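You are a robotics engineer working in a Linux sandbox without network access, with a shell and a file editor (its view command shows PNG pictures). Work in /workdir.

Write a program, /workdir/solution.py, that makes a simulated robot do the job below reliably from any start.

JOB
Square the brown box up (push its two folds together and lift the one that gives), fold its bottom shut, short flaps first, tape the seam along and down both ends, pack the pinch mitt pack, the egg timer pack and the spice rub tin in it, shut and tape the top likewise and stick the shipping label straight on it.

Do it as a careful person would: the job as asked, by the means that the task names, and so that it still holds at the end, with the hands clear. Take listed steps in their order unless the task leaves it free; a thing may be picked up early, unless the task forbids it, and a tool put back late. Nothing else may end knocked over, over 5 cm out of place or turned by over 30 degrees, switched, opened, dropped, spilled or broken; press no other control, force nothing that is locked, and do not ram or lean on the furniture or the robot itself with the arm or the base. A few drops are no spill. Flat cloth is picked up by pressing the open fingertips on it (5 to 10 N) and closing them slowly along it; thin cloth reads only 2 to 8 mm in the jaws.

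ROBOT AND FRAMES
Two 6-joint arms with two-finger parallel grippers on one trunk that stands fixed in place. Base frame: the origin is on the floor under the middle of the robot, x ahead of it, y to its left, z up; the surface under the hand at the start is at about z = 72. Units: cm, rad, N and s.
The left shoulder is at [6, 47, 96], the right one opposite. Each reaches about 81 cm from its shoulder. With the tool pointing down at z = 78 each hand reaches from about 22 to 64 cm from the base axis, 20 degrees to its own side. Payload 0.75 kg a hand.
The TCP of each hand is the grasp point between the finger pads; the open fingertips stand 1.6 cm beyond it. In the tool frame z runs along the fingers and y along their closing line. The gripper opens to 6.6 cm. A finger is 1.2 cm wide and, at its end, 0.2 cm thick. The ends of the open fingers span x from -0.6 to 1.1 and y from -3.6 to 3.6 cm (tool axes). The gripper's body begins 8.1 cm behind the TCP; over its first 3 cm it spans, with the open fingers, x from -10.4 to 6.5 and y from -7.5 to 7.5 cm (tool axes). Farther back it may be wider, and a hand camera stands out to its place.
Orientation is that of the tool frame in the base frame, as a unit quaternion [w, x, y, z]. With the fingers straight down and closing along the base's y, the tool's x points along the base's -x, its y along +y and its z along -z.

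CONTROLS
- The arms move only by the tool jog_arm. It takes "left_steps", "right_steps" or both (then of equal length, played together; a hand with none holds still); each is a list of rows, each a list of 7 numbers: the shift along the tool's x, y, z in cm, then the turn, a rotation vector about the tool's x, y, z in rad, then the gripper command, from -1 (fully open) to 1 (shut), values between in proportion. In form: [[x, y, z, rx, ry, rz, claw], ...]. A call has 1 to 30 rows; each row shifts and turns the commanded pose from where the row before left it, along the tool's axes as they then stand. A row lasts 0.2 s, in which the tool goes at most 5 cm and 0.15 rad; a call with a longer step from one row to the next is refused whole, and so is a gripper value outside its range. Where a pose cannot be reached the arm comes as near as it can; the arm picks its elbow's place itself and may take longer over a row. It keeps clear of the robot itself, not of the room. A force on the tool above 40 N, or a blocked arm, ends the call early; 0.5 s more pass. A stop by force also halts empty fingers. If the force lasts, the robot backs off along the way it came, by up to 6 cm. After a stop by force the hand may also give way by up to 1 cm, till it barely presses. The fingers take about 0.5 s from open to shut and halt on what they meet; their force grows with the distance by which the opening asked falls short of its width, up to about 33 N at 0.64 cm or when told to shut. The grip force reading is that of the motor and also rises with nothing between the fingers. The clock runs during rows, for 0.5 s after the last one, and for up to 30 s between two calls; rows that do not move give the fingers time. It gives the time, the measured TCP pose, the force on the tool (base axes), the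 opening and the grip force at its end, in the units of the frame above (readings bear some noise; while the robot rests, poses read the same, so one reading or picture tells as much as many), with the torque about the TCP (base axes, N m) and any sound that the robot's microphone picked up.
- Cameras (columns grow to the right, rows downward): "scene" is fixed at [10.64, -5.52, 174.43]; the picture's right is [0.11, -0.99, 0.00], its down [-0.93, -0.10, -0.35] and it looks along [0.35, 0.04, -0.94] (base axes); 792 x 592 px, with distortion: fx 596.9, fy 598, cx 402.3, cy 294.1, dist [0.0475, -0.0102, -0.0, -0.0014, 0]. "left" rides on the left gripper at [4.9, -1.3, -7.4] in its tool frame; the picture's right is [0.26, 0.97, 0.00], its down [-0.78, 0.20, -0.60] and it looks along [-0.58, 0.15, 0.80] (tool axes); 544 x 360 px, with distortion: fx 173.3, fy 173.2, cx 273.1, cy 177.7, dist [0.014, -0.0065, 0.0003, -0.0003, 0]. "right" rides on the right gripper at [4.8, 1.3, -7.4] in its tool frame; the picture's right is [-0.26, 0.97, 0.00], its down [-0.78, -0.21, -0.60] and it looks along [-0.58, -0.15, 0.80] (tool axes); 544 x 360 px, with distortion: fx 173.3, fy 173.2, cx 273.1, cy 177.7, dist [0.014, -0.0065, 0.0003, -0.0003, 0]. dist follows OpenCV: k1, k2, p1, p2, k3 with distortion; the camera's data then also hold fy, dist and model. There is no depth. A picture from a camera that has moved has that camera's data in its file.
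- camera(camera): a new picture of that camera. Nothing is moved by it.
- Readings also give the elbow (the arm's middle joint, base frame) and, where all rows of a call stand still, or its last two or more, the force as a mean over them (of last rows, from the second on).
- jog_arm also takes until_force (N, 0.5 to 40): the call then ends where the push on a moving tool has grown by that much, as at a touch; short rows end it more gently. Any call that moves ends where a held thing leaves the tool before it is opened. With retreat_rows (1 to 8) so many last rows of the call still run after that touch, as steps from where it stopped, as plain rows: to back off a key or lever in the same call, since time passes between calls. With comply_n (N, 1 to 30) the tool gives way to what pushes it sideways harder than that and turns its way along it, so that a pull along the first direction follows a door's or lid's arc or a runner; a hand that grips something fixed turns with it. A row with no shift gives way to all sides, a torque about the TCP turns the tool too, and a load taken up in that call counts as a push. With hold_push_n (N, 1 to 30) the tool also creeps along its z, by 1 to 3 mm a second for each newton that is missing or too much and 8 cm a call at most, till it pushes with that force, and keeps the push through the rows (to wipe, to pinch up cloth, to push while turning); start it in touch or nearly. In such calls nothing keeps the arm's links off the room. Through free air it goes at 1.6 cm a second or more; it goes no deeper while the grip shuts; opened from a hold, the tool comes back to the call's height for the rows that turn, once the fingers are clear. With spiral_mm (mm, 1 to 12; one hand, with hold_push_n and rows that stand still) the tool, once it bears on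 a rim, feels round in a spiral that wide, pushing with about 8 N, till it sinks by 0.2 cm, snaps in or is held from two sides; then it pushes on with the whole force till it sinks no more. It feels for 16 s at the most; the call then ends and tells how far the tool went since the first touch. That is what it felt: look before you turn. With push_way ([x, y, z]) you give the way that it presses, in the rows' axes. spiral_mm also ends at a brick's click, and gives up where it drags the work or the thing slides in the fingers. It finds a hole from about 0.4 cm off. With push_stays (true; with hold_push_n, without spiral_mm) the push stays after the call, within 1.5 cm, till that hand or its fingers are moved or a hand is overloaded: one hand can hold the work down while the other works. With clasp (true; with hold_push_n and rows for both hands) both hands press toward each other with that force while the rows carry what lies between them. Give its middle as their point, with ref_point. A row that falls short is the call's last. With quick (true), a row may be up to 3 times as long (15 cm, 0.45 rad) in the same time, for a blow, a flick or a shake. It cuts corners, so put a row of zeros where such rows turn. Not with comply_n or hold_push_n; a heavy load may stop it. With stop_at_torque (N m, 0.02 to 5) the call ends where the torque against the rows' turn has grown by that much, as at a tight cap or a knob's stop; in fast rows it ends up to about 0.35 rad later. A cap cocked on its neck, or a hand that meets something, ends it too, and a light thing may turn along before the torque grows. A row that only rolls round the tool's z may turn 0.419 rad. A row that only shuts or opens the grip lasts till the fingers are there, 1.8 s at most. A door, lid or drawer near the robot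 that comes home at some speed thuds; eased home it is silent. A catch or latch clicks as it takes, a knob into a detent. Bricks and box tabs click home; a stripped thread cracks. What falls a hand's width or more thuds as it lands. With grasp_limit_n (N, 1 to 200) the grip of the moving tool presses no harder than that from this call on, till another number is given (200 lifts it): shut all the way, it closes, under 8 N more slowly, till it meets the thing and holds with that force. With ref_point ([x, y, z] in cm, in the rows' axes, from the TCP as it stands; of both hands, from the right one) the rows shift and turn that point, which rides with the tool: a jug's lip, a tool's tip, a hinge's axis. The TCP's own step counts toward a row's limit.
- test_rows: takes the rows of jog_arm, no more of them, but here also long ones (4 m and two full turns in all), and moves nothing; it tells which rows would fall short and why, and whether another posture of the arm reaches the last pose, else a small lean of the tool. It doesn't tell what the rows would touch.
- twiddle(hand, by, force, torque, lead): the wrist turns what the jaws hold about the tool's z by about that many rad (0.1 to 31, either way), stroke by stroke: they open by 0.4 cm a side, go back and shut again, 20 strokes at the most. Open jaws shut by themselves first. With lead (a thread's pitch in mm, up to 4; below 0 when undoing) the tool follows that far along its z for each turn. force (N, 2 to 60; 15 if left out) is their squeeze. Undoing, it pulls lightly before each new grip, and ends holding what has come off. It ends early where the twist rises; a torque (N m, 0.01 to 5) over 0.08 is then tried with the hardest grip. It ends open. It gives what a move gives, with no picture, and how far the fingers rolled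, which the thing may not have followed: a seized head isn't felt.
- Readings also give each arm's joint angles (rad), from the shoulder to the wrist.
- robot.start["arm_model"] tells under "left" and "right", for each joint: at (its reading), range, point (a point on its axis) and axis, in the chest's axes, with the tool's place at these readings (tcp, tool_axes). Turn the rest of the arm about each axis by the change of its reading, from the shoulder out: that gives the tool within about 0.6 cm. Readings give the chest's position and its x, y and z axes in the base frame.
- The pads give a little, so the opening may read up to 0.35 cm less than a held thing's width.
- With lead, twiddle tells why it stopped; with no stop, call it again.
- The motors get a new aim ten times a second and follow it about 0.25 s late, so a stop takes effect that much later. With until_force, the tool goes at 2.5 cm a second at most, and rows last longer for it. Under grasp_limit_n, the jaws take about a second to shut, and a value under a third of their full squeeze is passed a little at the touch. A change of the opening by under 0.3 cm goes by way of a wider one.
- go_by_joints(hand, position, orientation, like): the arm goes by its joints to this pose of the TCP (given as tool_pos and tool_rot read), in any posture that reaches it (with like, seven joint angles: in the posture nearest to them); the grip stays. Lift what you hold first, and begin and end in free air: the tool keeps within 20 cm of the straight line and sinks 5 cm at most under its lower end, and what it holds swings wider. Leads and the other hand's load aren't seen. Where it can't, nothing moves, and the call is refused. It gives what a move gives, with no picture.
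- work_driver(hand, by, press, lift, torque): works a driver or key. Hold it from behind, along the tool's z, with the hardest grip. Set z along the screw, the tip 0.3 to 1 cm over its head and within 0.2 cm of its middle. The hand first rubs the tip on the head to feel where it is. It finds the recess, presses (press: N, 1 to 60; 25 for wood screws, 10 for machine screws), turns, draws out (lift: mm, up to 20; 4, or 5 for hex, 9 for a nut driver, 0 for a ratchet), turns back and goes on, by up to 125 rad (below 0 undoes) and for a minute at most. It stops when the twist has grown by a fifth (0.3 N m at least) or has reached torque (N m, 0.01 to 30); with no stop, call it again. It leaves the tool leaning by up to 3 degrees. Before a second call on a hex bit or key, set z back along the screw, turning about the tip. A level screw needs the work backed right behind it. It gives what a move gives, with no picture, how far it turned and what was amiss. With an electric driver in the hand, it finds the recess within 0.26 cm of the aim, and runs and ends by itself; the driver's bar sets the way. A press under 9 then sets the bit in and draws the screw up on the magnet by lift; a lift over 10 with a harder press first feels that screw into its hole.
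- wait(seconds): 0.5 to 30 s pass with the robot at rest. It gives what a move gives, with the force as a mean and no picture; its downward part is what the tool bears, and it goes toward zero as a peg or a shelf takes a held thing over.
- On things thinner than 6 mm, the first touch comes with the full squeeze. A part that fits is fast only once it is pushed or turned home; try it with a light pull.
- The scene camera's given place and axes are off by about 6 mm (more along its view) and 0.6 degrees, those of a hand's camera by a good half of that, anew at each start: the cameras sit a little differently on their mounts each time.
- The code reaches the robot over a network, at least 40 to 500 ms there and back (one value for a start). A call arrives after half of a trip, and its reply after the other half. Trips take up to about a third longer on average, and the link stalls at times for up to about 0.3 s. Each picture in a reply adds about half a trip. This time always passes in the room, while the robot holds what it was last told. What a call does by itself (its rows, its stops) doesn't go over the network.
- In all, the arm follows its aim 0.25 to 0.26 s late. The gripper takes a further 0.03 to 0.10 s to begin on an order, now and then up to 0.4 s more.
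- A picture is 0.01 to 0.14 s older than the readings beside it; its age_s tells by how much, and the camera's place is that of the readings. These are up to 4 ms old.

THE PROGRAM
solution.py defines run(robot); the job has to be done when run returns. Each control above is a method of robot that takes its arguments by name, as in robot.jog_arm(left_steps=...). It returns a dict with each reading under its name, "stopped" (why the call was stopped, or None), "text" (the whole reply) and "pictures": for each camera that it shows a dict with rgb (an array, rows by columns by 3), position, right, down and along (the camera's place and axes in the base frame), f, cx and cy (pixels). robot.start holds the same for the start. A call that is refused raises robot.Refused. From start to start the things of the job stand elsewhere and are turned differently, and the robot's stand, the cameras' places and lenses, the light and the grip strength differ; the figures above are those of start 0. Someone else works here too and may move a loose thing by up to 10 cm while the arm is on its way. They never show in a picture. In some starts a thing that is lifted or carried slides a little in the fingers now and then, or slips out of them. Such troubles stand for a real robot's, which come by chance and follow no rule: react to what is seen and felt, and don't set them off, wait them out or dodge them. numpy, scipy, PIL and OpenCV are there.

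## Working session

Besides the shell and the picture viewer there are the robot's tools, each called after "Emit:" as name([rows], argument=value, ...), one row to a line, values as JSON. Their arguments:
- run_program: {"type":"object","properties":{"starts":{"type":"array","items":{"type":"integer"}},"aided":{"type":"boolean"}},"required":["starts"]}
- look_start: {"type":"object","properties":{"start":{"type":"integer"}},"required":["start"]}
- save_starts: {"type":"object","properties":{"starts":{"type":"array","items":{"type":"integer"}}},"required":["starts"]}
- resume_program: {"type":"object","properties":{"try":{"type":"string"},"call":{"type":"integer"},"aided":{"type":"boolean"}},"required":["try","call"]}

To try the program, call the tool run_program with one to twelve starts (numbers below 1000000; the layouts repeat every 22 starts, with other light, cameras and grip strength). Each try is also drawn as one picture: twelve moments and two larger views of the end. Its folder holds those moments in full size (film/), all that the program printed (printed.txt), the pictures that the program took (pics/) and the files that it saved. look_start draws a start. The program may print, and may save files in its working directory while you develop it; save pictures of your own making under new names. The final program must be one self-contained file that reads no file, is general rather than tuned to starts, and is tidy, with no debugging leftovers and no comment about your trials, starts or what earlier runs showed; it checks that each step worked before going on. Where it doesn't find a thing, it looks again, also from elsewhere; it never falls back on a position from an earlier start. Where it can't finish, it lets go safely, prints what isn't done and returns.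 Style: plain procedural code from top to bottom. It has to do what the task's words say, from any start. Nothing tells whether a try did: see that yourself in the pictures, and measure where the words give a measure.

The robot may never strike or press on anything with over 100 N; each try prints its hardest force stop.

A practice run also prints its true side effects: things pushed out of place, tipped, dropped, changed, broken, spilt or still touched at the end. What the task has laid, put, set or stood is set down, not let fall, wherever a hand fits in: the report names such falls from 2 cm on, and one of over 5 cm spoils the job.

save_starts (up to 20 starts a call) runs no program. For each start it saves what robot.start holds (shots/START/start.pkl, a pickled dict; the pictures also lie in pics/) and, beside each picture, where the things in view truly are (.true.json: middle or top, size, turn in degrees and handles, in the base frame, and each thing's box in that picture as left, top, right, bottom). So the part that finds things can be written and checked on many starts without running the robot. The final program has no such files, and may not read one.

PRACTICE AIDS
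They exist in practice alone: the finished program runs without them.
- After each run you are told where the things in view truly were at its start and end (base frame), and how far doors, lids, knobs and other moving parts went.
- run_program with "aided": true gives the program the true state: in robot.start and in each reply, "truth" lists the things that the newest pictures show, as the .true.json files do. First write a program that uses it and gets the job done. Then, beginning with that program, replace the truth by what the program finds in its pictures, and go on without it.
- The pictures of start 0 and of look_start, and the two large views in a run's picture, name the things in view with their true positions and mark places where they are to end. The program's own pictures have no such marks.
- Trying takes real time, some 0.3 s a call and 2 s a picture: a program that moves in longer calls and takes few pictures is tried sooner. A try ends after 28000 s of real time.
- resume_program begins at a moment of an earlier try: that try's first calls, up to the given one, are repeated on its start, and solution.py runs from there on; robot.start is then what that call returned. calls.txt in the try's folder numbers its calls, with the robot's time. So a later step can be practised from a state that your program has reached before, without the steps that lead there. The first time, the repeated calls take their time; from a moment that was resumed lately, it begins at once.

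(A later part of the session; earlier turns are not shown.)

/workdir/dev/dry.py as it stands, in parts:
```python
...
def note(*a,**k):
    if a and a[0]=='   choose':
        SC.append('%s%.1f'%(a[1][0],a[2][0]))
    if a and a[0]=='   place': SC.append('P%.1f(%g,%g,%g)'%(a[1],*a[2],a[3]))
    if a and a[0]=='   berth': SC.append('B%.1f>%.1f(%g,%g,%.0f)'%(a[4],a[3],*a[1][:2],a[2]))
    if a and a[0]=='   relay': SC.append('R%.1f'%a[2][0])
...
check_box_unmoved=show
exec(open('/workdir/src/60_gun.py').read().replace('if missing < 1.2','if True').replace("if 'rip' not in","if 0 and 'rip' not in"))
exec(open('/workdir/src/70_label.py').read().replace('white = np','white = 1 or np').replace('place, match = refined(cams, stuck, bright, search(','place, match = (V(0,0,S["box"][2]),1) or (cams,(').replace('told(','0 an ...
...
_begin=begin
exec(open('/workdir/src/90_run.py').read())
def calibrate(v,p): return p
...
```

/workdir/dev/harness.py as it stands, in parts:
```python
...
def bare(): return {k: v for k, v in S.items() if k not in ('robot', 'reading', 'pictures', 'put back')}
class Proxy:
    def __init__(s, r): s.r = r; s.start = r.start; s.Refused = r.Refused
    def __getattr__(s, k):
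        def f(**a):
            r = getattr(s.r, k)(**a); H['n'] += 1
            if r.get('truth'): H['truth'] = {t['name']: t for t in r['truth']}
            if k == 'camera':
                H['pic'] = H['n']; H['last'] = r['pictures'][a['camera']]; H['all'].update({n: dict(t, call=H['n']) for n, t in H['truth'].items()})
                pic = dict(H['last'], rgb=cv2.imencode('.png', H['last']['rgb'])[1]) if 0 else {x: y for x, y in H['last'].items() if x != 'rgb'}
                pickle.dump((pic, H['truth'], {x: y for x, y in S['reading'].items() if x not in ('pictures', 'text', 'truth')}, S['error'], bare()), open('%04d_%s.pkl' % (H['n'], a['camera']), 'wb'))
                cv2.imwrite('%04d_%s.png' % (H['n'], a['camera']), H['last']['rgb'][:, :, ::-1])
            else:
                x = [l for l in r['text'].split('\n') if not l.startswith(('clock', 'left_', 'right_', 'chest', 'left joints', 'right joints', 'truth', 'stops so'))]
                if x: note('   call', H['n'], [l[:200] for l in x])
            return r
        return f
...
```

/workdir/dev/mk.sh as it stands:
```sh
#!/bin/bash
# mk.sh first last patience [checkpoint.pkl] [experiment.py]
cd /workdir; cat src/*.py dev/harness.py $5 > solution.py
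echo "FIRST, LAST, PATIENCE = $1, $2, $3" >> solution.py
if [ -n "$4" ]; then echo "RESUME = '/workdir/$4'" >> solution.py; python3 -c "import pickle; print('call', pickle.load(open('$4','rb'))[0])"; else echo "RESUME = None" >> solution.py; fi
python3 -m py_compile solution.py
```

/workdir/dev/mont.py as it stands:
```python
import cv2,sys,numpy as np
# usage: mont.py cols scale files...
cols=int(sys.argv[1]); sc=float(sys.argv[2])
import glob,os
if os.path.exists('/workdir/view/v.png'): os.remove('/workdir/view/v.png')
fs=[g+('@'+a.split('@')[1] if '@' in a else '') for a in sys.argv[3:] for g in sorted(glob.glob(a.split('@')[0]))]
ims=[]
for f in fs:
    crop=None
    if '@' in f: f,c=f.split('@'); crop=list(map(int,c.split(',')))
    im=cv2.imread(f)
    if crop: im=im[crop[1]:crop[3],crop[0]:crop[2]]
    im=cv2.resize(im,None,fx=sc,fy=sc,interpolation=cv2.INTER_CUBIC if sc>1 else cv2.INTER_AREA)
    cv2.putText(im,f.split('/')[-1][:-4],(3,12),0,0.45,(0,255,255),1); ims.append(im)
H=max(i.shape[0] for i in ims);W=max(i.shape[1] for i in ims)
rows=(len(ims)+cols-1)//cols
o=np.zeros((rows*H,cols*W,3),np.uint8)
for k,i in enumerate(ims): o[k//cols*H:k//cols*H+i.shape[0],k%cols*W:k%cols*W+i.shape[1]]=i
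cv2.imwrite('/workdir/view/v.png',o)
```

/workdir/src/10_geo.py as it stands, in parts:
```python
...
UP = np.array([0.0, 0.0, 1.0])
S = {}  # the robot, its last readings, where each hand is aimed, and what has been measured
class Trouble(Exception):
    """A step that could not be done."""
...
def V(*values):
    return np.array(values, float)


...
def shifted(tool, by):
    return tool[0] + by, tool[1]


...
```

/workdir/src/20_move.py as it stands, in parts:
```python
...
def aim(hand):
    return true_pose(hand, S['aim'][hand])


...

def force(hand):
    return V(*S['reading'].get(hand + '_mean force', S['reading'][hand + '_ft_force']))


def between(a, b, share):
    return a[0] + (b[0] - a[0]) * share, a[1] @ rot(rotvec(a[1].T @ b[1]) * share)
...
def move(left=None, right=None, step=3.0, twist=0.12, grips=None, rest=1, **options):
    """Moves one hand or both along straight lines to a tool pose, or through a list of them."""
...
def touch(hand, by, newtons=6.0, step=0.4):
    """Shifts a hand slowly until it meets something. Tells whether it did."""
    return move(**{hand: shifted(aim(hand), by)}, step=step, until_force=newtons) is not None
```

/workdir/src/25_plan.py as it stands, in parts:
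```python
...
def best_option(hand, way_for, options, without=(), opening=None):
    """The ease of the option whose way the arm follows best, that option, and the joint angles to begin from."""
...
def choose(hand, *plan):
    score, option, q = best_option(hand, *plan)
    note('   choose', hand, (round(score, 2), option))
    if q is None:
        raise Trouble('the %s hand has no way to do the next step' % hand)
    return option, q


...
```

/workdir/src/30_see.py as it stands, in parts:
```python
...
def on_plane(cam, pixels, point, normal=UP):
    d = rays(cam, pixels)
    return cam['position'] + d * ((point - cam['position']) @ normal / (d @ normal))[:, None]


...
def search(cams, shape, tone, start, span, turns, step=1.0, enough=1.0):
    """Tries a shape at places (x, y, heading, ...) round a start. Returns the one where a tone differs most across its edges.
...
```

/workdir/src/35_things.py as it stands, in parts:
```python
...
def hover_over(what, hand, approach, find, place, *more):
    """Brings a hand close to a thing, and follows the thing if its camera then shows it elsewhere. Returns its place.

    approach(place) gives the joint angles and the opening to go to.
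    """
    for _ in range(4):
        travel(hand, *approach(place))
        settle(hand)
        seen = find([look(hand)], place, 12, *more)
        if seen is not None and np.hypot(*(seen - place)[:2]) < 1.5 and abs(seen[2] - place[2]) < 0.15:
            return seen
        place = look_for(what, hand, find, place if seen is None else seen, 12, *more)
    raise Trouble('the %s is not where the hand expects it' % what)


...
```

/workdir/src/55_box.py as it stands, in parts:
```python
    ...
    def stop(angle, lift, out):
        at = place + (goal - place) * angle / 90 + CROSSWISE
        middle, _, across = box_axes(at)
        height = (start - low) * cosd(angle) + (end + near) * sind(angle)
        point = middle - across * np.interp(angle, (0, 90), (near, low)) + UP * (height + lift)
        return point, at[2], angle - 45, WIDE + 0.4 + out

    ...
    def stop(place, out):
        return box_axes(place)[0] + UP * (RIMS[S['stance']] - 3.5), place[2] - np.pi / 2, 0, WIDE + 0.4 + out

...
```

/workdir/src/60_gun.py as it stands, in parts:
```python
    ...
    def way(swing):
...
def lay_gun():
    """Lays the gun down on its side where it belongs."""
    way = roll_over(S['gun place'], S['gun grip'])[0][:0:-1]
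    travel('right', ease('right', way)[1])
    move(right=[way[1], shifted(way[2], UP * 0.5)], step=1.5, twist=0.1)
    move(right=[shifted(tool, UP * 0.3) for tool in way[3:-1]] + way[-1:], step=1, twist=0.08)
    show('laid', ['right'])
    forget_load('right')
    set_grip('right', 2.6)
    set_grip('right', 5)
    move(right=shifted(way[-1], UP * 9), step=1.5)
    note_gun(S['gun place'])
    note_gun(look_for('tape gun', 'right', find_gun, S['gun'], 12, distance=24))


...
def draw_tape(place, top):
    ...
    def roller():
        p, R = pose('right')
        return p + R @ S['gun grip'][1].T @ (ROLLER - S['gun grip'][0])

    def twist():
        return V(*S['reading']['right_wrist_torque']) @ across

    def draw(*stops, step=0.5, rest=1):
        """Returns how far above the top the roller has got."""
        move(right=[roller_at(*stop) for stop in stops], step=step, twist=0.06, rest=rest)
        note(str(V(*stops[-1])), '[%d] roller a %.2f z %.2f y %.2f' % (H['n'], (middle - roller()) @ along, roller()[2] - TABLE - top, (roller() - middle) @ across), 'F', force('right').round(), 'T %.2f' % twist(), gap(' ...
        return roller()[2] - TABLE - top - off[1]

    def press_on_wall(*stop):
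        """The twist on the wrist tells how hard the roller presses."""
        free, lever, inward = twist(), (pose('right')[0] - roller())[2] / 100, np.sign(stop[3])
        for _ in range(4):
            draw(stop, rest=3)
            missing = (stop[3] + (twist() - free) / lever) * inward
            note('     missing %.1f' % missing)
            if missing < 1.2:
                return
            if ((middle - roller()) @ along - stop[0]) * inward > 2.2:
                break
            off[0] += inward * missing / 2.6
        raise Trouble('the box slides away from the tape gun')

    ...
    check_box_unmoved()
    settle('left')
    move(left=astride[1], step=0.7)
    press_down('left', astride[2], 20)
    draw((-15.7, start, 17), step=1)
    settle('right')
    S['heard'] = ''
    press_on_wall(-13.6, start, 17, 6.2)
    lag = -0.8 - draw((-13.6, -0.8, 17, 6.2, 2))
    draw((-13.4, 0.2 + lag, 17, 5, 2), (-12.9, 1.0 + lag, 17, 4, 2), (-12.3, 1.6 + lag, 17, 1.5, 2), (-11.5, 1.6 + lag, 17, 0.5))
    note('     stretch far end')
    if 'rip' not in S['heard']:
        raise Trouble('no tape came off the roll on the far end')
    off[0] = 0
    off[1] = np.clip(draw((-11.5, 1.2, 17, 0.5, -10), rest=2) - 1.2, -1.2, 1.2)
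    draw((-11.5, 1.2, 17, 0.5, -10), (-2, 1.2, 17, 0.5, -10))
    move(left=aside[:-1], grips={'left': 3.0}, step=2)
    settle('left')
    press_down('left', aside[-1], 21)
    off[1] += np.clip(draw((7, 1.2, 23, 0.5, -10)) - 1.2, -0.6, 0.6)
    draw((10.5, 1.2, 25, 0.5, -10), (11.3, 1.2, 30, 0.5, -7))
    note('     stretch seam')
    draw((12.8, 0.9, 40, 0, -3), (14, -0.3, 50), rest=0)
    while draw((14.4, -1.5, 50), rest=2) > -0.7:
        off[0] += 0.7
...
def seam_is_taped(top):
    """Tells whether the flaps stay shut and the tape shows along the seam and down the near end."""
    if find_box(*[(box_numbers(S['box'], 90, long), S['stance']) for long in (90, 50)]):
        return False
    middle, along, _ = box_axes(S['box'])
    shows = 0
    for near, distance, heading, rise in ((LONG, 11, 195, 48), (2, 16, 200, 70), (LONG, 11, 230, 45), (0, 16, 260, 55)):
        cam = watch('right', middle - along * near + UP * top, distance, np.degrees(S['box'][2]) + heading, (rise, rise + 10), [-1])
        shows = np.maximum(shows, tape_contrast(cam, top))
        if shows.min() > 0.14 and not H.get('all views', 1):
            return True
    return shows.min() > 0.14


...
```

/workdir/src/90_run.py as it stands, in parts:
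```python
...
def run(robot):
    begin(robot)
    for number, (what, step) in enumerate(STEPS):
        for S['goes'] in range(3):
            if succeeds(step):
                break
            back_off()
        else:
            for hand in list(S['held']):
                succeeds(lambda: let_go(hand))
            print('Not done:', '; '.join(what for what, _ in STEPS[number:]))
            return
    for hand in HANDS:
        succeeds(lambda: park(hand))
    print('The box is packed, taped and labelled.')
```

```bash
cd /workdir && python3 - <<'EOF'
p='src/60_gun.py'; s=open(p).read()
def rep(a,b):
    global s
    assert s.count(a)==1,(s.count(a),a); s=s.replace(a,b)
rep('''    move(right=[way[1], shifted(way[2], UP * 0.5)], step=1.5, twist=0.1)
    move(right=[shifted(tool, UP * 0.3) for tool in way[3:-1]] + way[-1:], step=1, twist=0.08)
''','''    move(right=[way[1], shifted(way[2], UP * 3)], step=1.5, twist=0.1)
    touch('right', -UP * 2.5, 22, 0.5)
    heights = np.linspace(aim('right')[0][2] - way[2][0][2] - 0.2, 0.3, len(way) - 4)
    note('   gun down', heights[0])
    move(right=[shifted(tool, UP * height) for tool, height in zip(way[3:-1], heights)] + way[-1:], step=1, twist=0.08)
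''')
rep('''    def twist():
        return''','''    def nearness():
        return (middle - roller()) @ along

    def twist():
        return''')
rep('''            if ((middle - roller()) @ along - stop[0]) * inward > 2.2:''','''            if (nearness() - stop[0]) * inward > 2.2:''')
rep('''    lag = -0.8 - draw((-13.6, -0.8, 17, 6.2, 2))
    draw((-13.4, 0.2 + lag, 17, 5, 2), (-12.9, 1.0 + lag, 17, 4, 2), (-12.3, 1.6 + lag, 17, 1.5, 2), (-11.5, 1.6 + lag, 17, 0.5))
    note('     stretch far end')
    if 'rip' not in S['heard']:
        raise Trouble('no tape came off the roll on the far end')
    off[0] = 0
    off[1] = np.clip(draw((-11.5, 1.2, 17, 0.5, -10), rest=2) - 1.2, -1.2, 1.2)
    draw((-11.5, 1.2, 17, 0.5, -10), (-2, 1.2, 17, 0.5, -10))
''','''    late = np.clip(nearness() + 13.2, 0, 1.5)
    lag = -0.8 - draw((-13.6, -0.8, 17, 6.2, 2))
    draw((-13.4, 0.2 + lag, 17, 5, 2), (-12.9, 1.0 + lag, 17, 4, 2), rest=0)
    note('     stretch far end')
    if 'rip' not in S['heard']:
        raise Trouble('no tape came off the roll on the far end')
    for off[:] in late + V(0, 0.6, 1.2):
        draw((-12.3, 1.6 + lag, 17, 1.5, 2), (-11.5, 1.6 + lag, 17, 0.5))
        height = draw((-11.5, 1.2, 17, 0.5, -10), rest=2)
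        if nearness() > -11.95 + late:
            break
    else:
        raise Trouble('the tape gun does not get round the far edge')
    off[1] += np.clip(height - 1.2, -1.5, 1.2)
    draw((-11.5, 1.2, 17, 0.5, -10), (-2, 1.2, 17, 0.5, -10))
    off[0] = 0
''')
rep('''        if shows.min() > 0.14 and not H.get('all views', 1):
            return True
    return shows.min() > 0.14
''','''        if shows.min() > 0.16:
            return True
    return False
''')
open(p,'w').write(s)
EOF
cat src/65_pack.py src/70_label.py; dev/R 086 200 | grep -A8 -E "start(78|86)" | cut -c1-220
```

```text
# ---------------------------------------------------------------- packing

# Where each thing goes: how far across the box, how high, and the hand's lean. They stay clear of the short flaps' swing.
BERTHS = {'spice rub tin': (-3.8, 0.6, 29), 'egg timer pack': (3.8, 0.6, 28), 'pinch mitt pack': (-0.3, 4.5, 8)}


def thing_points(name, place):
    grid = V(*[(x, y, z) for x in (-0.5, 0, 0.5) for y in (-0.5, 0, 0.5) for z in (0, 1)])
    return grid * SIZES[name] @ rz(place[2]).T + place[[0, 1, 3]]


def in_box(place):
    return bool((np.abs((place - S['box'][:4])[:2] @ rz(S['box'][2])[:2, :2]) < (LONG, WIDE)).all())


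def thing_grasp(name, place, lean):
    """The tool pose that holds a thing by its long sides, the hand leaning toward the thing's heading."""
    toward = rz(place[2])[:, 0]
    return at_tip(V(place[0], place[1], place[3] + SIZES[name][2] - 2.1), frame(leaning(-toward, lean), np.cross(toward, UP)))


def best_grasp(hand, name, place, leans):
    """The ease of the best way for a hand to take a thing, the turn of the thing's heading for it, and the hand's lean."""
    blocks = room([name])
    return max((ease(hand, from_above(thing_grasp(name, place + V(0, 0, by, 0), lean)), blocks, 6.6)[0] - 0.002 * abs(lean), by, lean)
               for by in np.radians(range(0, 360, 30 if 'tin' in name else 180)) for lean in leans)


def take_thing(hand, name, lean):
    """Picks a thing up, with this lean of the hand."""
    by = V(0, 0, 0, 0)

    def above(place):
        note_thing(name, place)
        score, by[2], _ = best_grasp(hand, name, place, [lean])
        if score <= 0:
            raise Trouble('the %s hand cannot get at the %s' % (hand, name))
        return ease(hand, from_above(thing_grasp(name, place + by, lean)), room([name]), 6.6)[1], 6.6

    place = hover_over(name, hand, above, find_thing, S[name], name) + by
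    tool = thing_grasp(name, place, lean)
    move(**{hand: shifted(tool, UP * 3.5)}, step=1.5)
    settle(hand, within=0.12)
    seen = find_thing([look(hand)], place, 12, name)
    if seen is not None and np.hypot(*(seen - place)[:2]) > 1.5:
        raise Trouble('the %s has been moved' % name)
    move(**{hand: tool}, step=1)
    set_grip(hand, 0)
    show('at thing', [hand])
    check_grip(hand, name, SIZES[name][1] - 0.7, SIZES[name][1] + 0.3)
    del S['room'][name]
    S['held'][hand] = (thing_points(name, place) - tool[0]) @ tool[1]
    S['put back'][hand] = lambda: set_thing(hand, name, place, lean)
    move(**{hand: shifted(tool, UP * 8)}, step=1.5)
    check_grip(hand, name, SIZES[name][1] - 0.7, SIZES[name][1] + 0.3)


def set_thing(hand, name, place, lean, height=9):
    """Sets the held thing down, coming from a height."""
    way = from_above(thing_grasp(name, place + V(0, 0, 0, 0.15), lean), height)
    travel(hand, ease(hand, way)[1])
    settle(hand)
    check_grip(hand, name, SIZES[name][1] - 0.7, SIZES[name][1] + 0.3)
    if in_box(place):
        check_box_unmoved()
    move(**{hand: shifted(way[1], UP * 1.5)}, step=1.5)
    move(**{hand: way[1]}, step=0.5, until_force=20)
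    show('set', [hand])
    forget_load(hand)
    set_grip(hand, 6.6)
    note_thing(name, place)
    move(**{hand: way[0]}, step=1.5)


def relay_plan(hand, name):
    """How easily a hand can set a thing down where the right takes it well, that place, and the hand's lean."""
    blocks, best = room([name]), (0, None, None)
    leans = {lean: best_grasp(hand, name, S[name], [lean])[0] for lean in (0, 15, 30, 42, -15, 55, -30)}
    if max(leans.values()) <= 0.03:
        return best
    for x, y in sorted(itertools.product(range(30, 52, 3), range(-15, 13, 3)), key=lambda p: np.hypot(p[0] - 36, p[1] + 2)):
        for heading in np.radians(range(0, 360, 30)):
            spot = V(x, y, heading, TABLE)
            on_table = cv2.pointPolygonTest(S['known table'], (x, y), True) > 4
            if not on_table or clearance(thing_points(name, spot), room([name, 'table'])) < 1.5:
                continue
            takes = best_grasp('right', name, spot, [BERTHS[name][2]])[0]
            for lean, picks in leans.items():
                if min(takes, picks) > best[0] + 0.03:
                    sets = ease(hand, from_above(thing_grasp(name, spot, lean)), blocks, 6.6)[0]
                    best = max(best, (min(takes, picks, sets), spot, lean), key=lambda entry: entry[0])
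        if best[0] > min(0.48, max(leans.values()) - 0.04):
            break
    note('   relay', name, best)
    return best


def berth(name, box):
    """A thing's place in the box. The hand leans toward the box's middle."""
    middle, _, across = box_axes(box)
    side, height, _ = BERTHS[name]
    return V(*(middle + across * side)[:2], box[2] - np.sign(side) * np.pi / 2, TABLE + height)


def make_room_to_pack():
    """Slides the open box to the right, so that things can be passed from hand to hand on the table beside it."""
    def ease_at(place):
        ways = [from_above(thing_grasp(name, berth(name, place), BERTHS[name][2]), 21 - BERTHS[name][1]) for name in BERTHS]
        return min(ease('right', way, room(['box']), 6.6)[0] + 0.3 for way in ways)

    if S['goes']:
        find_box((S['box'], S['stance']))
    tray = footprint(S['tray'], TRAY[0] / 2, TRAY[0] / 2, TRAY[1] / 2)[:, 1].min()
    wanted = min(tray - 27, -17, *[S[name][1] - 20 for name in SIZES if name in S['room']])
    bring_box(best_place(V(38, wanted, 0), (36, 38), range(-32, -14), (0,), ease_at, 3.5), 2, 6)


def put_in(name):
    """Puts a thing in the box; if the right hand cannot take it well where it stands, it is set down elsewhere first."""
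    lean = BERTHS[name][2]
    direct = best_grasp('right', name, S[name], [lean])[0]
    if direct < 0.45:
        (score, spot, first_lean), hand = max(((relay_plan(hand, name), hand) for hand in HANDS), key=lambda plan: plan[0][0])
        if score > max(direct, 0):
            park(HANDS[hand == 'left'])
            take_thing(hand, name, first_lean)
            set_thing(hand, name, spot, first_lean)
    park('left')
    take_thing('right', name, lean)
    set_thing('right', name, berth(name, S['box']), lean, 21 - BERTHS[name][1])
    state('packed', 'right', 'scene')
    told(name, S[name])
    if contrast([look('right')], thing_shape(name, creases=False)(S[name]), TONES[name]) < 0.25:
        raise Trouble('the %s does not show in the box' % name)


def pack(name):
    if S['goes']:
        note_thing(name, look_for(name, 'left' if S[name][1] > 0 else 'right', find_thing, S[name], 14, name))
    if not in_box(S[name]):
        if S['goes']:
            make_room_to_pack()
        put_in(name)
    del S['room'][name]


# ---------------------------------------------------------------- the label

def label_grasp(point, heading, style):
    """The tool pose that pinches the near end of a label at a point, one finger above it and one below."""
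    swing, side = style
    return at_tip(point, rz(heading) @ ry(np.radians(22)) @ frame(rz(np.radians(swing))[:, 0], UP * side))


def peeling_way(place, style):
    R, middle = standing(place, LABEL_HEIGHT)
    pinch = label_grasp(middle - R[:, 0] * 4.0, place[2], style)
    pulls = ((0, 0), (3, 1), (7, 3), (14, 8))
    return [shifted(pinch, -pinch[1][:, 2] * 5)] + [shifted(pinch, UP * up - R[:, 0] * back) for back, up in pulls]


def label_spot(side):
    """The middle of the label on the right (-1) or the left (1) flap."""
    middle, _, across = box_axes(S['box'])
    return middle + across * side * 3.9 + UP * (RIMS['upright'] + 0.1)


def laying_way(side, style):
    """Tool poses that lower the label's held end while its far end rests on the box."""
    along = box_axes(S['box'])[1]
    return [label_grasp(label_spot(side) + along * (5.7 - np.sqrt(10.1 ** 2 - h * h)) + UP * h, S['box'][2], style)
            for h in (7, 6, 5, 4, 3, 2, 1, 0.6)]


def take_label():
    """Pinches the label's free end with the left hand, peels it off the feeder and holds it over the box."""
    park('right')
    place = look_for('label', 'left', find_label, S['label'], 12)
    note_label(place)
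    styles = [(swing, side) for swing in (-30, -38, -45, -20, -53) for side in (1, -1)]
    style, q = choose('left', lambda style: peeling_way(place, style) + laying_way(0, style), styles, ['label', 'box'], 2.6)
    way = peeling_way(place, style)
    travel('left', q, 2.6)
    settle('left')
    seen = find_label([look('left')], place, 12)
    if seen is not None and np.hypot(*(seen - place)[:2]) > 3:
        raise Trouble('the label has been moved')
    move(left=way[1], step=0.8)
    settle('left')
    set_grip('left', 0)
    move(left=way[2:4], step=0.5)
    move(left=way[4], step=1)
    side = -1 if ease('left', laying_way(-1, style))[0] > 0.3 else 1
    move(left=laying_way(side, style)[0], step=2)
    _, along, across = box_axes(S['box'])
    patch = V(*[tip('left') + along * a + across * b - UP * 0.45 * a for a in range(1, 8) for b in range(-2, 3)])
    cam = watch('right', label_spot(side) + UP * 3, 20, -90)
    white = np.mean(sample((1 - CARD(cam)).astype(np.float32) * bright(cam), project(cam, patch)))
    note('   label in hand', white, gap('left'))
    if white < 0.35:
        raise Trouble('the label is not in the hand')
    p, R = aim('left')
    S['held']['left'], S['label side'], S['label style'] = (patch - p) @ R, side, style


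def stick_label():
    """Lays the label along the box and presses it on with the right hand."""
    if S['goes']:
        find_box((S['box'], S['stance']))
    spot, (_, along, across) = label_spot(S['label side']), box_axes(S['box'])

    def dab(ahead, height):
        return at_tip(spot + along * ahead + UP * height, frame(leaning(across, 25), along))

    def stuck(place):
        return drawn(LABEL_EDGES, *standing(place, spot[2] - TABLE))

    if 'left' in S['held']:
        way = laying_way(S['label side'], S['label style'])
        travel('left', way[0])
        check_box_unmoved()
        settle('left')
        forget_load('left')
        move(left=way[1:], step=0.4)
    travel('right', dab(2.5, 5), 2.4)
    settle('right')
    press_down('right', dab(2.5, 0), 7)
    if gap('left') < 0.5:
        set_grip('left', 1.0)
        move(left=shifted(aim('left'), -along * 4 + UP * 0.8), step=0.3)
        move(left=shifted(aim('left'), -along * 2 + across * 16 + UP * 8), step=1.5)
    park('left')
    for last, ahead in ((2.5, 0), (0, -3.4), (-3.4, 3.4)):
        move(right=[dab(last, 2), dab(ahead, 2)], step=1)
        press_down('right', dab(ahead, 0), 7)
    move(right=dab(3.4, 8), step=1)
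    cams = [watch('right', spot, 18, -90), look('scene')]
    place, match = refined(cams, stuck, bright, search(cams, stuck, bright, V(*spot[:2], S['box'][2]), 4, turns(24, 4), 0.5))
    told('label', place, match, contrast(cams, stuck(place), bright), *(place[:2] - spot[:2]), np.degrees(place[2] - S['box'][2]))
    if match < 0.5 or abs(place[2] - S['box'][2]) > np.radians(8):
        raise Trouble('the label is not straight on the box')
086_start78: END call 819 t1894 cpu 72 | The box is packed, taped and labelled. | rips end seam end seam end end seam end  | [ 1. 0.21 -0. 0.45 3.76] 
     step 6 TROUBLE 259 Trouble the tape gun does not get round the near edge [tape_seam, draw_tape]
     step 6 TROUBLE 266 Trouble a move was stopped: stopped in row 13 right hand: the force on the tool passed its limit at 58 N the readings are from after the stop; the commanded pose is now the mea
     step 11 TROUBLE 528 Trouble the egg timer pack is not properly in the right hand [<lambda>, pack, put_in, take_thing, check_grip]
086_start79: END call 712 t1481 cpu 68 | The box is packed, taped and labelled. | rips end seam end end seam end  | [ 0.83 0.21 -0.41 -0.18 0.5 ] 
086_start83: END call 777 t1598 cpu 69 | The box is packed, taped and labelled. | rips end seam end end seam end  | [ 0.99 0.15 -0.09 -0.26 -1.45] 
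     step 10 TROUBLE 428 Trouble a move was stopped: stopped in row 7 right hand: the held thing left the tool; the commanded pose is now the measured one [<lambda>, pack, put_in, take_thing, move]
086_start86: END call 863 t2069 cpu 106 | The box is packed, taped and labelled. | rips end seam end end seam end  | [ 1. 0.32 0.27 0.13 -0.6 ] 
     step 2 TROUBLE 143 Trouble the right hand has no way to do the next step [open_box, square_up, choose]
     step 11 TROUBLE 577 Trouble the right hand cannot get at the egg timer pack [<lambda>, pack, put_in, take_thing, hover_over, above]
```

```bash
cd /workdir && dev/L 086 78 11 11 170 | head -40; echo; dev/L 086 86 11 11 170 | head -40; dev/L 086 78 16 17 170
```

```text
=== 11 pack the egg timer pack go 0 call 501 t1161 cpu 50
 relay egg timer pack (np.float64(0.5126415754607586), array([36., 0., 0., 72]), 0)
 saw [504] egg timer pack [40.05 24.18 36.22] ERR [0.15 0.18 0.22] [0.78 0.99] 
 saw [504] egg timer pack [40.05 24.18 36.22] ERR [0.15 0.18 0.22] [0.78 0.99] 
 saw [508] egg timer pack [40.04 24.24 36.38] ERR [0.14 0.24 0.38] [0.93 0.98] 
at thing [510] l tip [40.03 24.22 73.78] lag [-0.02 0.04 0.01] [0 0 -0] F [1 -0 7] gap 4.87
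set [516] l tip [35.91 0.33 73.46] lag [-0.09 0.32 -0.19] [0 0 0] F [-7 11 4] gap 4.87
 saw [523] egg timer pack [36.07 0.31 0.72] ERR [0.07 0.31 -0.28] [0.89 0.67] 
 saw [526] egg timer pack [31.63 5.96 160.57] ERR [-0.27 1.36 -20.43] [0.17 0.79] 
 saw [526] egg timer pack [34.14 6.72 257.24] ERR [2.24 2.12 -13.76] [0.27 0.35] 
at thing [528] r tip [36.37 0.55 73.67] lag [0.31 0.23 0.2 ] [1 0 -0] F [0 -0 5] gap 0.0
TROUBLE 528 Trouble the egg timer pack is not properly in the right hand [('<lambda>', 2389), ('pack', 2275), ('put_in', 2261), ('take_thing', 2182), ('check_grip', 400)]
=== 11 pack the egg timer pack go 1 call 534 t1229 cpu 52
 saw [536] egg timer pack [30.54 4.88 -9.01] ERR [0.04 0.38 -0.01] [1 1] 
 saw [543] box [38.06 -19.75 -0.88] [-0 2 1 -2 -0] ERR [0.16 0.3 -0.18] [0.85] lw:90
 place 1.2 [38 -20] 0.0
 saw [549] egg timer pack [30.57 4.74 -8.49] ERR [0.07 0.24 0.51] [0.83 0.62] 
 saw [549] egg timer pack [30.6 4.73 -8.45] ERR [0.1 0.23 0.55] [0.82 0.55] 
 saw [553] egg timer pack [30.49 4.77 170.98] ERR [-0.01 0.27 -0.02] [0.75 0.66] 
 saw [553] egg timer pack [28.96 3.72 80.75] ERR [-1.54 -0.78 -0.25] [0.37 0.41] 
at thing [555] r tip [30.61 4.97 73.62] lag [0.03 0.21 0.17] [1 -0 0] F [-4 -13 4] gap 4.87
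 unmoved box 0.73 0.73 [0 0 0]
set [562] r tip [38.28 -15.79 74.32] lag [0.16 0.16 0.07] [0 -0 -0] F [-4 -4 5] gap 4.87
# packed [566] t1289 lw:90 | ([37.9, -28.2, 77.2], 179.0, 90)
 saw [566] egg timer pack [38.11 -15.95 -90.88] ERR [-0.29 0.35 1.12] [] 

=== 11 pack the egg timer pack go 0 call 571 t1342 cpu 77
 relay egg timer pack (np.float64(0.32487845897971857), array([42 , -9 , 2.09, 72 ]), 30)
 relay egg timer pack (np.float64(0.4384016673214566), array([39., -9., 0., 72]), 15)
 saw [575] egg timer pack [34.11 9.46 14.62] ERR [-0.39 0.06 0.62] [0.8 0.85] 
 saw [575] egg timer pack [34.12 9.45 14.63] ERR [-0.38 0.05 0.63] [0.8 0.58] 
 saw [577] egg timer pack [34.06 9.66 14.09] ERR [-0.44 0.26 0.09] [0.77 0.9 ] 
 saw [577] egg timer pack [34.01 9.65 14.13] ERR [-0.49 0.25 0.13] [0.77 0.53] 
TROUBLE 577 Trouble the right hand cannot get at the egg timer pack [('<lambda>', 2389), ('pack', 2275), ('put_in', 2258), ('take_thing', 2172), ('hover_over', 1024), ('a
=== 11 pack the egg timer pack go 1 call 584 t1375 cpu 80
 saw [586] egg timer pack [33.38 9.22 15.52] ERR [-1.12 -0.18 1.52] [0.81 0.98] 
 saw [586] egg timer pack [33.4 9.21 15.65] ERR [-1.1 -0.19 1.65] [0.8 0.78] 
 saw [592] box [38 -31.22 -1.11] [-1 3 3 1 2] ERR [-0.5 0.23 0.07] [0.73] lw:90
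 place 1.19 [38 -32] 0.0
 relay egg timer pack (np.float64(0.3000837343490504), array([42 , -9 , 2.09, 72 ]), 30)
 relay egg timer pack (np.float64(0.2989611109434357), array([39 , -9 , 3.14, 72 ]), 30)
 saw [597] egg timer pack [34.09 9.54 14.71] ERR [-0.41 0.14 0.71] [0.96 0.92] 
 saw [600] egg timer pack [34.06 9.52 194.52] ERR [-0.44 0.12 0.52] [0.8 0.92] 
 saw [600] egg timer pack [34.08 9.52 194.59] ERR [-0.42 0.12 0.59] [0.79 0.78] 
at thing [602] r tip [34.03 10.62 75.03] lag [-0.08 1.04 1.16] [1 -1 1] F [-4 -8 11] gap 4.82
 unmoved box 0.72 0.72 [0 0 0]
 call 610 ["stopped in row 4 (right hand): the force on the tool changed by as much as was asked; the commanded pose now lies on the row's line, as far along as the tool 
set [610] r tip [38.34 -27.33 74.91] lag [0 0 0] [0 0 0] F [1 -1 2] gap 4.82
# packed [614] t1440 lw:90 | ([38.4, -39.6, 77.2], 179.0, 90)
 saw [614] egg timer pack [38.07 -27.42 -91.11] ERR [-0.83 -0.02 1.89] [] 
=== 16 peel the label off go 0 call 776 t1796 cpu 71
 saw [779] label [63.72 13.5 12.79] ERR [0.12 0.3 -0.21] [0.98 0.39] 
 choose left (np.float64(0.69), (-30, 1))
 saw [783] label [63.46 13.49 12.35] ERR [-0.14 0.29 -0.65] [0.97 0.48] 
 label in hand 0.9317077 0.03
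=== 17 stick the label on go 0 call 790 t1828 cpu 72
 unmoved box 0.85 0.85 [0 0 0]
 press right 0.34 [-4 -6 19]
 press right 0.29 [-4 -5 17]
 press right 0.28 [-0 -2 18]
 press right 0.27 [-3 -4 17]
 saw [816] label [40.36 -9.65 5.01] ERR [-0.04 0.45 0.01] [1 0.21 -0 0.45 3.76] 
END call 819 t1894 cpu 72
```

```bash
cd /workdir && dev/L 086 78 15 15 170 | grep -E "saw|#" | tail -4; python3 - <<'EOF'
import glob,re
for f in sorted(glob.glob('runs/08[3-6]_start*/log.txt')):
    L=open(f).read().split('\n')
    for i,l in enumerate(L):
        if l.startswith('at thing'):
            k=re.search(r'\[(\d+)\]',L[i-1])
            if not k: continue
            sc=[list(map(float,re.findall(r'-?\d+\.?\d*',x[x.rindex('['):]))) for x in L[i-3:i] if 'saw ['+k[1]+']' in x]
            if sc and max(s[0] for s in sc)<0.62: print(f,sc,l[-12:])
EOF
grep -n "def find_thing" -A22 src/35_things.py; grep -h "saw.*label" runs/08[3-6]_start*/log.txt | awk 'NF>16' | sed 's/.*ERR//' | awk '{print $NF}' | tr '\n' ' '
```

```text
# before handover [709] t1635 | ([40.6, -22.6, 77.2], -179.0, 90)
# taped [753] t1740 lw:90 | ([40.6, -22.6, 77.2], -179.0, 90)
 saw [761] gun [42.61 -46.27 -18.26] ERR [0.11 0.13 -0.26] [0.99 1 ] 
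 saw [768] box [40.45 -14 1.26] [-0 92 82 84 83] ERR [0.05 0.4 -0.15] [0.76 0.68] lw:90
runs/083_start31/log.txt [[0.59, 0.34]] 5.] gap 5.43
runs/085_start64/log.txt [[0.59, 0.56], [0.11, 0.4]] 5.] gap 5.45
runs/086_start72/log.txt [[0.58, 0.55], [0.09, 0.4]] 6.] gap 5.35
runs/086_start78/log.txt [[0.17, 0.79], [0.27, 0.35]]  5.] gap 0.0
runs/086_start86/log.txt [[0.61, 0.61], [0.14, 0.36]] 5.] gap 5.41
81:def find_thing(cams, near, span, name):
82-    """Finds a thing to pack by the colour of all of it, or of its sides alone in case glare whitens its top."""
83-    best, tone, is_round = (0.45, None), TONES[name], 'tin' in name
84-    for shape in (thing_shape(name, creases=False), thing_shape(name, lid=False)):
85-        place = search(cams, shape, tone, near, span, turns(0 if is_round else 80, 20), 1.4)
86-        place = search(cams, shape, tone, place, 2, turns(0 if is_round else 15, 5), 0.5)
87-        place, match = refined(cams, thing_shape(name), tone, place, (1, 1, 0.1, 0.1), 0.8)
88-        told(name, place, match, contrast(cams, shape(place), tone))
89-        if match > best[0] and match * contrast(cams, shape(place), tone) > 0.13:
90-            best = match, place
91-        if best[0] > 0.85:
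92-            break
93-    return best[1]
94-
95-
96-def find_tray(cams, near, span):
97-    place, match = refined(cams, tray_shape, dim, search(cams, tray_shape, dim, near, span, turns(87, 6), enough=0.12))
98-    told('tray', place, match, contrast(cams, tray_shape(place), dim, 1))
99-    return place if match > 0.45 and contrast(cams, tray_shape(place), dim, 1) > 0.08 else None
100-
101-
102-def find_label(cams, near, span):
103-    place = search(cams, feeder_shape, dim, near, span, turns(54, 9), 1.2)
] 1.28] ] 3.19] 1.52] 0.46] ] 0.36] 0.52] ] ] 0.36] 0.39] 0.74] 0.48] 0.84] ] -1.45] ] 
```

```bash
cd /workdir && ls runs/086_start78/ | grep -E "^0(78[0-9]|79[0-9]|8[01][0-9]).*png" | tr '\n' ' '; python3 dev/mont.py 2 1.3 runs/086_start78/0783_left.png runs/086_start78/0790_right.png runs/086_start78/0815_right.png 2>&1 | tail -1
```

```text
0783_left.png 0790_right.png 0793_left.png 0794_right.png 0795_scene.png 0815_right.png 0816_scene.png 
```

View /workdir/view/v.png

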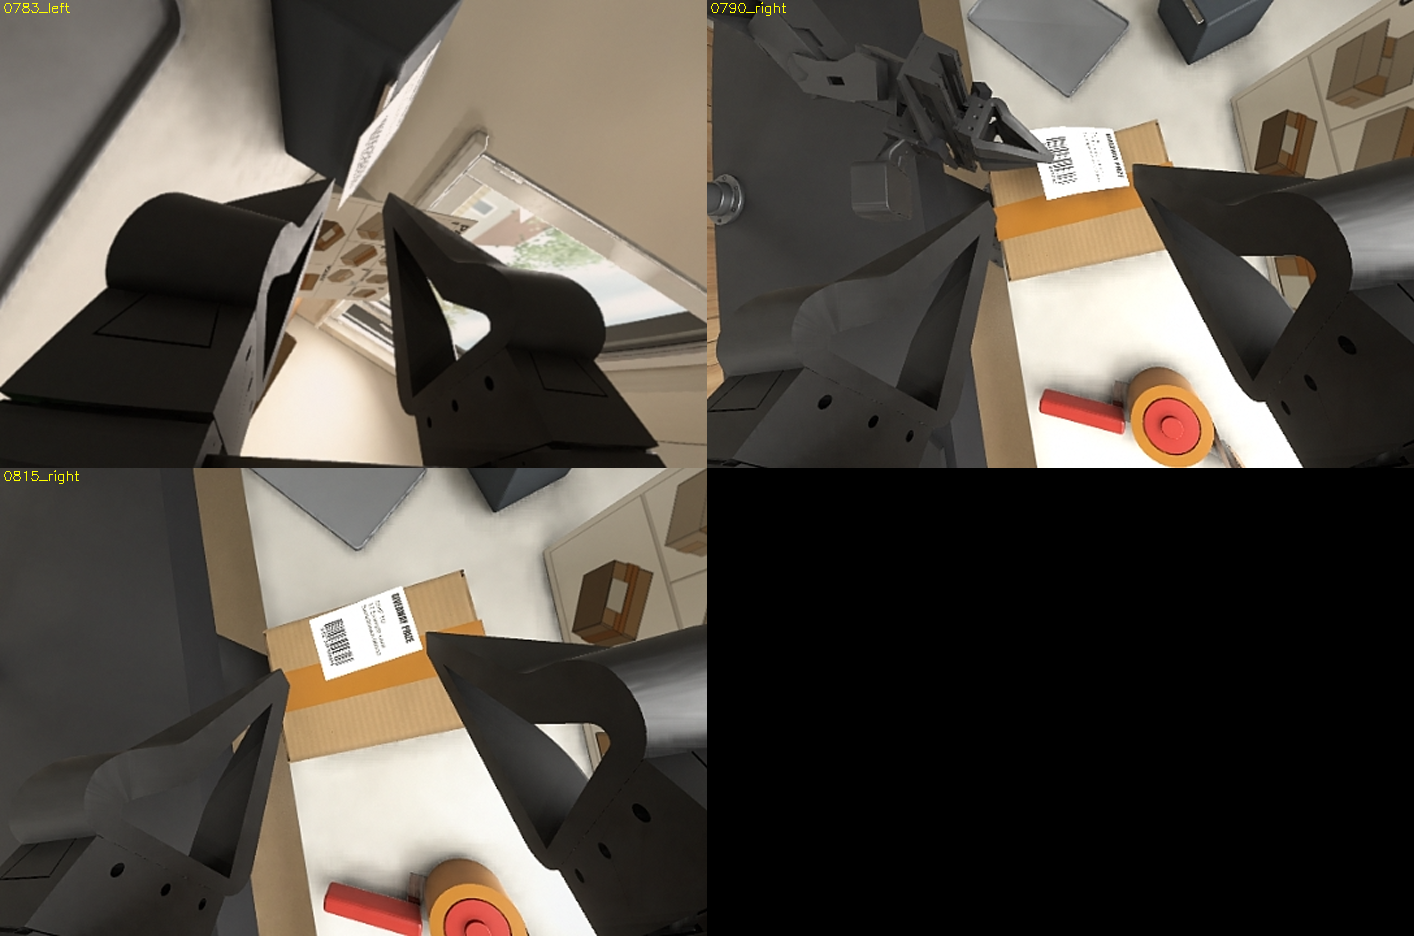

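```bash
cd /workdir && python3 - <<'EOF'
import glob,re
for f in sorted(glob.glob('runs/08[1-6]_start*/log.txt')):
    t=open(f).read()
    if '=== 17' not in t: continue
    a=t[t.index('=== 16'):]
    s=[l for l in a.split('\n') if 'saw' in l and 'label' in l]
    ch=re.findall(r'choose left.*\((-?\d+, -?1)\)',a)
    n=lambda x:[float(v) for v in re.findall(r'-?\d+\.?\d*',x[x.index('label'):])]
    try:
        f0,l=n(s[0]),n(s[-1])
        box=re.findall(r'saw \[\d+\] box \[.*?\] \[.*?\] ERR \[(.*?)\]',t)[-1].split()[-1]
        print(f[5:16],'feeder %.0f,%.0f h%.0f err %.1f,%.1f,%.1f'%tuple(f0[:6]),ch,'| final off',l[-3:],'seeerr',l[5],'boxerr',box)
    except Exception as e: print(f,e)
EOF
```

```text
082_start3/ feeder 66,19 h7 err -0.6,0.2,-0.5 ['-30, 1'] | final off [-1.07, 0.6, -0.92] seeerr -0.92 boxerr -0.09
083_start28 feeder 64,21 h-1 err -0.3,-0.4,-0.6 ['-30, 1'] | final off [-0.49, 0.32, 0.3] seeerr -0.61 boxerr -0.03
083_start29 feeder 66,18 h12 err -0.2,0.3,-0.4 ['-30, 1'] | final off [-1.66, 0.05, 1.28] seeerr 0.04 boxerr 0.35
083_start34 feeder 64,13 h13 err 0.5,-0.3,0.2 ['-30, 1'] | final off [-0.11, 0.52, -0.4] seeerr 0.02 boxerr 0.02
083_start38 feeder 68,13 h11 err -0.2,-0.1,-0.5 ['-30, 1'] | final off [0.16, 0.45, 1.91] seeerr -0.12 boxerr -0.15
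084_start11 feeder 68,15 h4 err -0.4,-0.0,0.0 ['-30, 1'] | final off [-0.02, 0.15, 3.19] seeerr -0.95 boxerr -0.26
084_start11 feeder 63,15 h31 err -0.4,-0.0,-0.1 ['-30, 1'] | final off [-0.42, 0.64, 0.14] seeerr -0.64 boxerr -0.38
084_start36 feeder 64,8 h-21 err -1.3,0.9,-0.1 ['-30, 1'] | final off [0.04, 0.25, -0.17] seeerr -0.07 boxerr 0.69
084_start40 feeder 62,25 h5 err -0.1,-0.5,-0.3 ['-30, 1'] | final off [-1.7, 0.76, 0.38] seeerr -0.39 boxerr -0.11
085_start45 feeder 63,20 h22 err 0.1,0.0,-0.3 ['-30, 1'] | final off [0.29, 0.17, 1.49] seeerr -0.16 boxerr 0.
085_start48 feeder 65,20 h16 err -0.0,-0.5,-0.4 ['-30, 1'] | final off [-0.07, 0.04, 1.52] seeerr -0.4 boxerr -0.03
085_start49 feeder 64,26 h17 err 0.2,0.2,0.1 ['-30, 1'] | final off [-0.33, -0.15, 0.46] seeerr -0.08 boxerr -0.24
085_start52 feeder 67,23 h-22 err -0.2,0.2,0.1 ['-30, 1'] | final off [-0.31, -0.03, 0.28] seeerr 0.28 boxerr 0.12
085_start53 feeder 63,13 h18 err -0.5,-0.1,-0.5 ['-30, 1'] | final off [0.34, 0.22, 0.5] seeerr -0.28 boxerr -0.08
085_start55 feeder 65,19 h2 err -0.4,0.1,-1.0 ['-30, 1'] | final off [0.0, 0.28, -0.03] seeerr 0.16 boxerr -0.17
085_start59 feeder 64,11 h-0 err -0.5,-0.4,-0.3 ['-30, 1'] | final off [-0.21, 0.0, 0.36] seeerr -0.31 boxerr -0.08
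085_start63 feeder 64,16 h-1 err -0.2,-0.5,-0.7 ['-30, 1'] | final off [-0.43, 0.22, 0.52] seeerr -0.68 boxerr -0.56
085_start64 feeder 53,3 h11 err -0.5,0.4,0.5 ['-38, 1'] | final off [-0.01, -0.12, -2.6] seeerr -0.36 boxerr 0.11
085_start65 feeder 65,10 h16 err 0.2,-0.3,-0.4 ['-30, 1'] | final off [-0.04, -0.1, 0.3] seeerr -0.16 boxerr 0.13
086_start66 feeder 69,14 h4 err 0.6,-0.3,0.0 ['-30, 1'] | final off [-0.12, 0.0, 0.36] seeerr 0.1 boxerr -0.14
086_start68 feeder 63,15 h32 err -0.6,0.4,0.5 ['-30, 1'] | final off [0.05, 0.25, 0.4] seeerr 0.28 boxerr 0.16
086_start69 feeder 66,18 h6 err -0.3,0.2,-0.9 ['-30, 1'] | final off [0.21, -0.22, 0.39] seeerr -0.29 boxerr 0.2
086_start71 feeder 64,25 h17 err 0.1,-0.6,0.1 ['-30, 1'] | final off [-0.32, 0.08, 0.74] seeerr -0.35 boxerr 0.03
086_start72 feeder 64,21 h0 err -0.3,0.3,0.2 ['-30, 1'] | final off [-0.08, 0.23, 0.48] seeerr -0.03 boxerr 0.49
086_start73 feeder 66,18 h11 err 0.1,0.5,-0.6 ['-30, 1'] | final off [0.05, 0.48, 1.61] seeerr -0.24 boxerr -0.03
086_start76 feeder 61,16 h-13 err -0.8,-0.2,-0.5 ['-30, 1'] | final off [0.14, 0.5, 0.84] seeerr -0.25 boxerr -0.2
086_start78 feeder 64,14 h13 err 0.1,0.3,-0.2 ['-30, 1'] | final off [-0.0, 0.45, 3.76] seeerr 0.01 boxerr -0.15
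086_start79 feeder 66,12 h16 err -0.0,-0.1,0.3 ['-30, 1'] | final off [-0.41, -0.18, 0.5] seeerr -0.5 boxerr 0.13
086_start83 feeder 66,19 h-29 err -0.4,0.3,0.1 ['-30, 1'] | final off [-0.09, -0.26, -1.45] seeerr -0.87 boxerr -0.31
086_start86 feeder 53,2 h12 err -1.2,-0.1,1.1 ['-38, 1'] | final off [0.27, 0.13, -0.6] seeerr -0.19 boxerr 0.69
```

```bash
cd /workdir && python3 - <<'EOF'
def edit(p,*pairs):
    s=open(p).read()
    for a,b in pairs:
        assert s.count(a)==1,(p,s.count(a),a); s=s.replace(a,b)
    open(p,'w').write(s)
edit('src/65_pack.py',('''    if seen is not None and np.hypot(*(seen - place)[:2]) > 1.5:
''','''    if seen is None and S['goes'] < 2:
        raise Trouble('the %s does not show between the fingers' % name)
    if seen is not None and np.hypot(*(seen - place)[:2]) > 1.5:
'''))
edit('src/90_run.py',("in range(3):\n            if succeeds","in range(4):\n            if succeeds"))
edit('src/70_label.py',("side * 3.9","side * 3.7"))
EOF
cat > dev/ed.py <<'EOF'
def edit(p,*pairs):
    s=open('/workdir/src/'+p).read()
    for a,b in pairs:
        assert s.count(a)==1,(p,s.count(a),a); s=s.replace(a,b)
    open('/workdir/src/'+p,'w').write(s)
EOF
cat > dev/build.py <<'EOF'
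"""Builds the final solution.py from src: drops the development calls."""
import ast,glob,re,sys
text=''.join(open(f).read() for f in sorted(glob.glob('/workdir/src/*.py')))
DEV={'note','show','state','th','told','tight','checkpoint','peek'}
tree=ast.parse(text); drop=set()
for node in ast.walk(tree):
    if isinstance(node,ast.Expr) and isinstance(node.value,ast.Call) and getattr(node.value.func,'id','') in DEV:
        drop|=set(range(node.lineno,node.end_lineno+1))
out=''.join(l for i,l in enumerate(text.splitlines(True),1) if i not in drop)
tree=ast.parse(out)
names={n.id for n in ast.walk(tree) if isinstance(n,ast.Name)}
assert not names&(DEV|{'H','traceback','sys','pickle'}), names&(DEV|{'H','traceback','sys','pickle'})
# unused definitions and variables
loads={n.id for n in ast.walk(tree) if isinstance(n,ast.Name) and isinstance(n.ctx,ast.Load)}
for n in tree.body:
    if isinstance(n,ast.FunctionDef) and n.name not in loads and n.name!='run': print('unused function',n.name)
    if isinstance(n,ast.Assign):
        for t in ast.walk(n):
            if isinstance(t,ast.Name) and isinstance(t.ctx,ast.Store) and t.id not in loads: print('unused constant',t.id)
for f in ast.walk(tree):
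    if isinstance(f,ast.FunctionDef):
        L={n.id for n in ast.walk(f) if isinstance(n,ast.Name) and isinstance(n.ctx,ast.Load)}
        for n in ast.walk(f):
            if isinstance(n,ast.Name) and isinstance(n.ctx,ast.Store) and n.id not in L and n.id!='_': print('unused variable',f.name,n.id)
        for a in f.args.args:
            if a.arg not in L: print('unused argument',f.name,a.arg)
print('long lines',sum(len(l)>140 for l in out.splitlines()),'lines',len(out.splitlines()))
open(sys.argv[1] if len(sys.argv)>1 else '/workdir/solution.py','w').write(out)
EOF
python3 dev/build.py /tmp/final.py; grep -n "LABEL_EDGES\b.*=" -A2 src/35_things.py; (time dev/dryall) 2>&1 | tail -30
```

```text
unused function force
unused function on_plane
unused variable choose score
long lines 1 lines 2445
12:LABEL_EDGES = edge_points(ring_edges(rectangle(-5.7, 5.7, -3.8, 3.8)), 0.4)
13-# The leaflet's board leans back; its drawings are (across, up, half width, half height).
14-LEAFLET_LEAN = 62
0 7s 2:B-0.0>0.8(40,-10,-90)
1 7s 3:P1.0(38,-10,-88)
2 7s 3:P1.0(38,-13,-88)
3 8s 2:B0.7>1.0(42,-10,-78)
4 8s 2:B0.6>1.0(36,-9,-90)
5 8s 2:B0.4>1.0(38,-8,-90)
6 7s 3:P1.0(38,-10,-88)
7 7s 2:B-0.7>0.7(34,-7,-90) r0.5
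8 7s 2:B0.8>1.0(42,-10,-96)
9 11s 2:B0.7>1.0(38,-17,-90)
10 7s 2:B-0.1>0.9(38,-14,-84)
11 7s 3:P1.0(38,-10,-88)
12 8s 2:B0.2>1.0(44,-8,-84)
13 8s 2:B-0.3>1.0(44,-12,-96) R0.3
14 10s 2:B-2.2>1.0(40,-18,-78) | 11:R0.4
15 9s 2:B-0.1>1.0(40,-17,-84) l0.5 R0.4
16 7s 3:P1.0(38,-15,-88)
17 7s 2:B-0.2>0.9(38,-14,-90) R0.5
18 7s 2:r0.0 R0.4
19 7s 3:P1.0(38,-14,-88)
20 16s 2:B-0.8>0.6(34,-21,-90) B-3.1>0.7(34,-21,-90) | 3:P0.7(35,-20,-82) r0.5 | 8:P0.7(37,-20,6) l0.4 R0.2 | 11:R0.3 R0.3 | 13:P0.6(35,-20,-82) r0.5
21 7s 2:B-1.5>0.9(38,-18,-90) l0.3

real	1m33.432s
user	2m55.970s
sys	0m0.126s
```

```bash
cd /workdir && grep -n "def on_plane" -B2 -A8 src/*.py | head -20; python3 - <<'EOF'
import sys,re; sys.path.insert(0,'dev')
from ed import edit
force='''def force(hand):
    return V(*S['reading'].get(hand + '_mean force', S['reading'][hand + '_ft_force']))


'''
edit('20_move.py',(force,''))
s=open('src/30_see.py').read()
m=re.search(r'def on_plane.*?\n\n\n',s,re.S)
edit('30_see.py',(m[0],''))
h=open('dev/harness.py').read()
h=h.replace('class Proxy:',force.strip()+'\n'+m[0].strip()+'\nclass Proxy:')
open('dev/harness.py','w').write(h)
edit('25_plan.py',('''    score, option, q = best_option(hand, *plan)
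    note('   choose', hand, (round(score, 2), option))
''','''    option, q = best_option(hand, *plan)[1:]
    note('   choose', hand, (round(best_option(hand, *plan)[0], 2), option))
'''))
EOF
python3 dev/build.py /tmp/final.py; dev/mk.sh 0 17 5
```

```text
src/30_see.py-23-
src/30_see.py-24-
src/30_see.py:25:def on_plane(cam, pixels, point, normal=UP):
src/30_see.py-26-    d = rays(cam, pixels)
src/30_see.py-27-    return cam['position'] + d * ((point - cam['position']) @ normal / (d @ normal))[:, None]
src/30_see.py-28-
src/30_see.py-29-
src/30_see.py-30-def sample(image, pixels):
src/30_see.py-31-    pixels = np.asarray(pixels, np.float32)
src/30_see.py-32-    if pixels.ndim == 2:
src/30_see.py-33-        return sample(image, pixels[None])[0]
unused function rays
long lines 1 lines 2436
```

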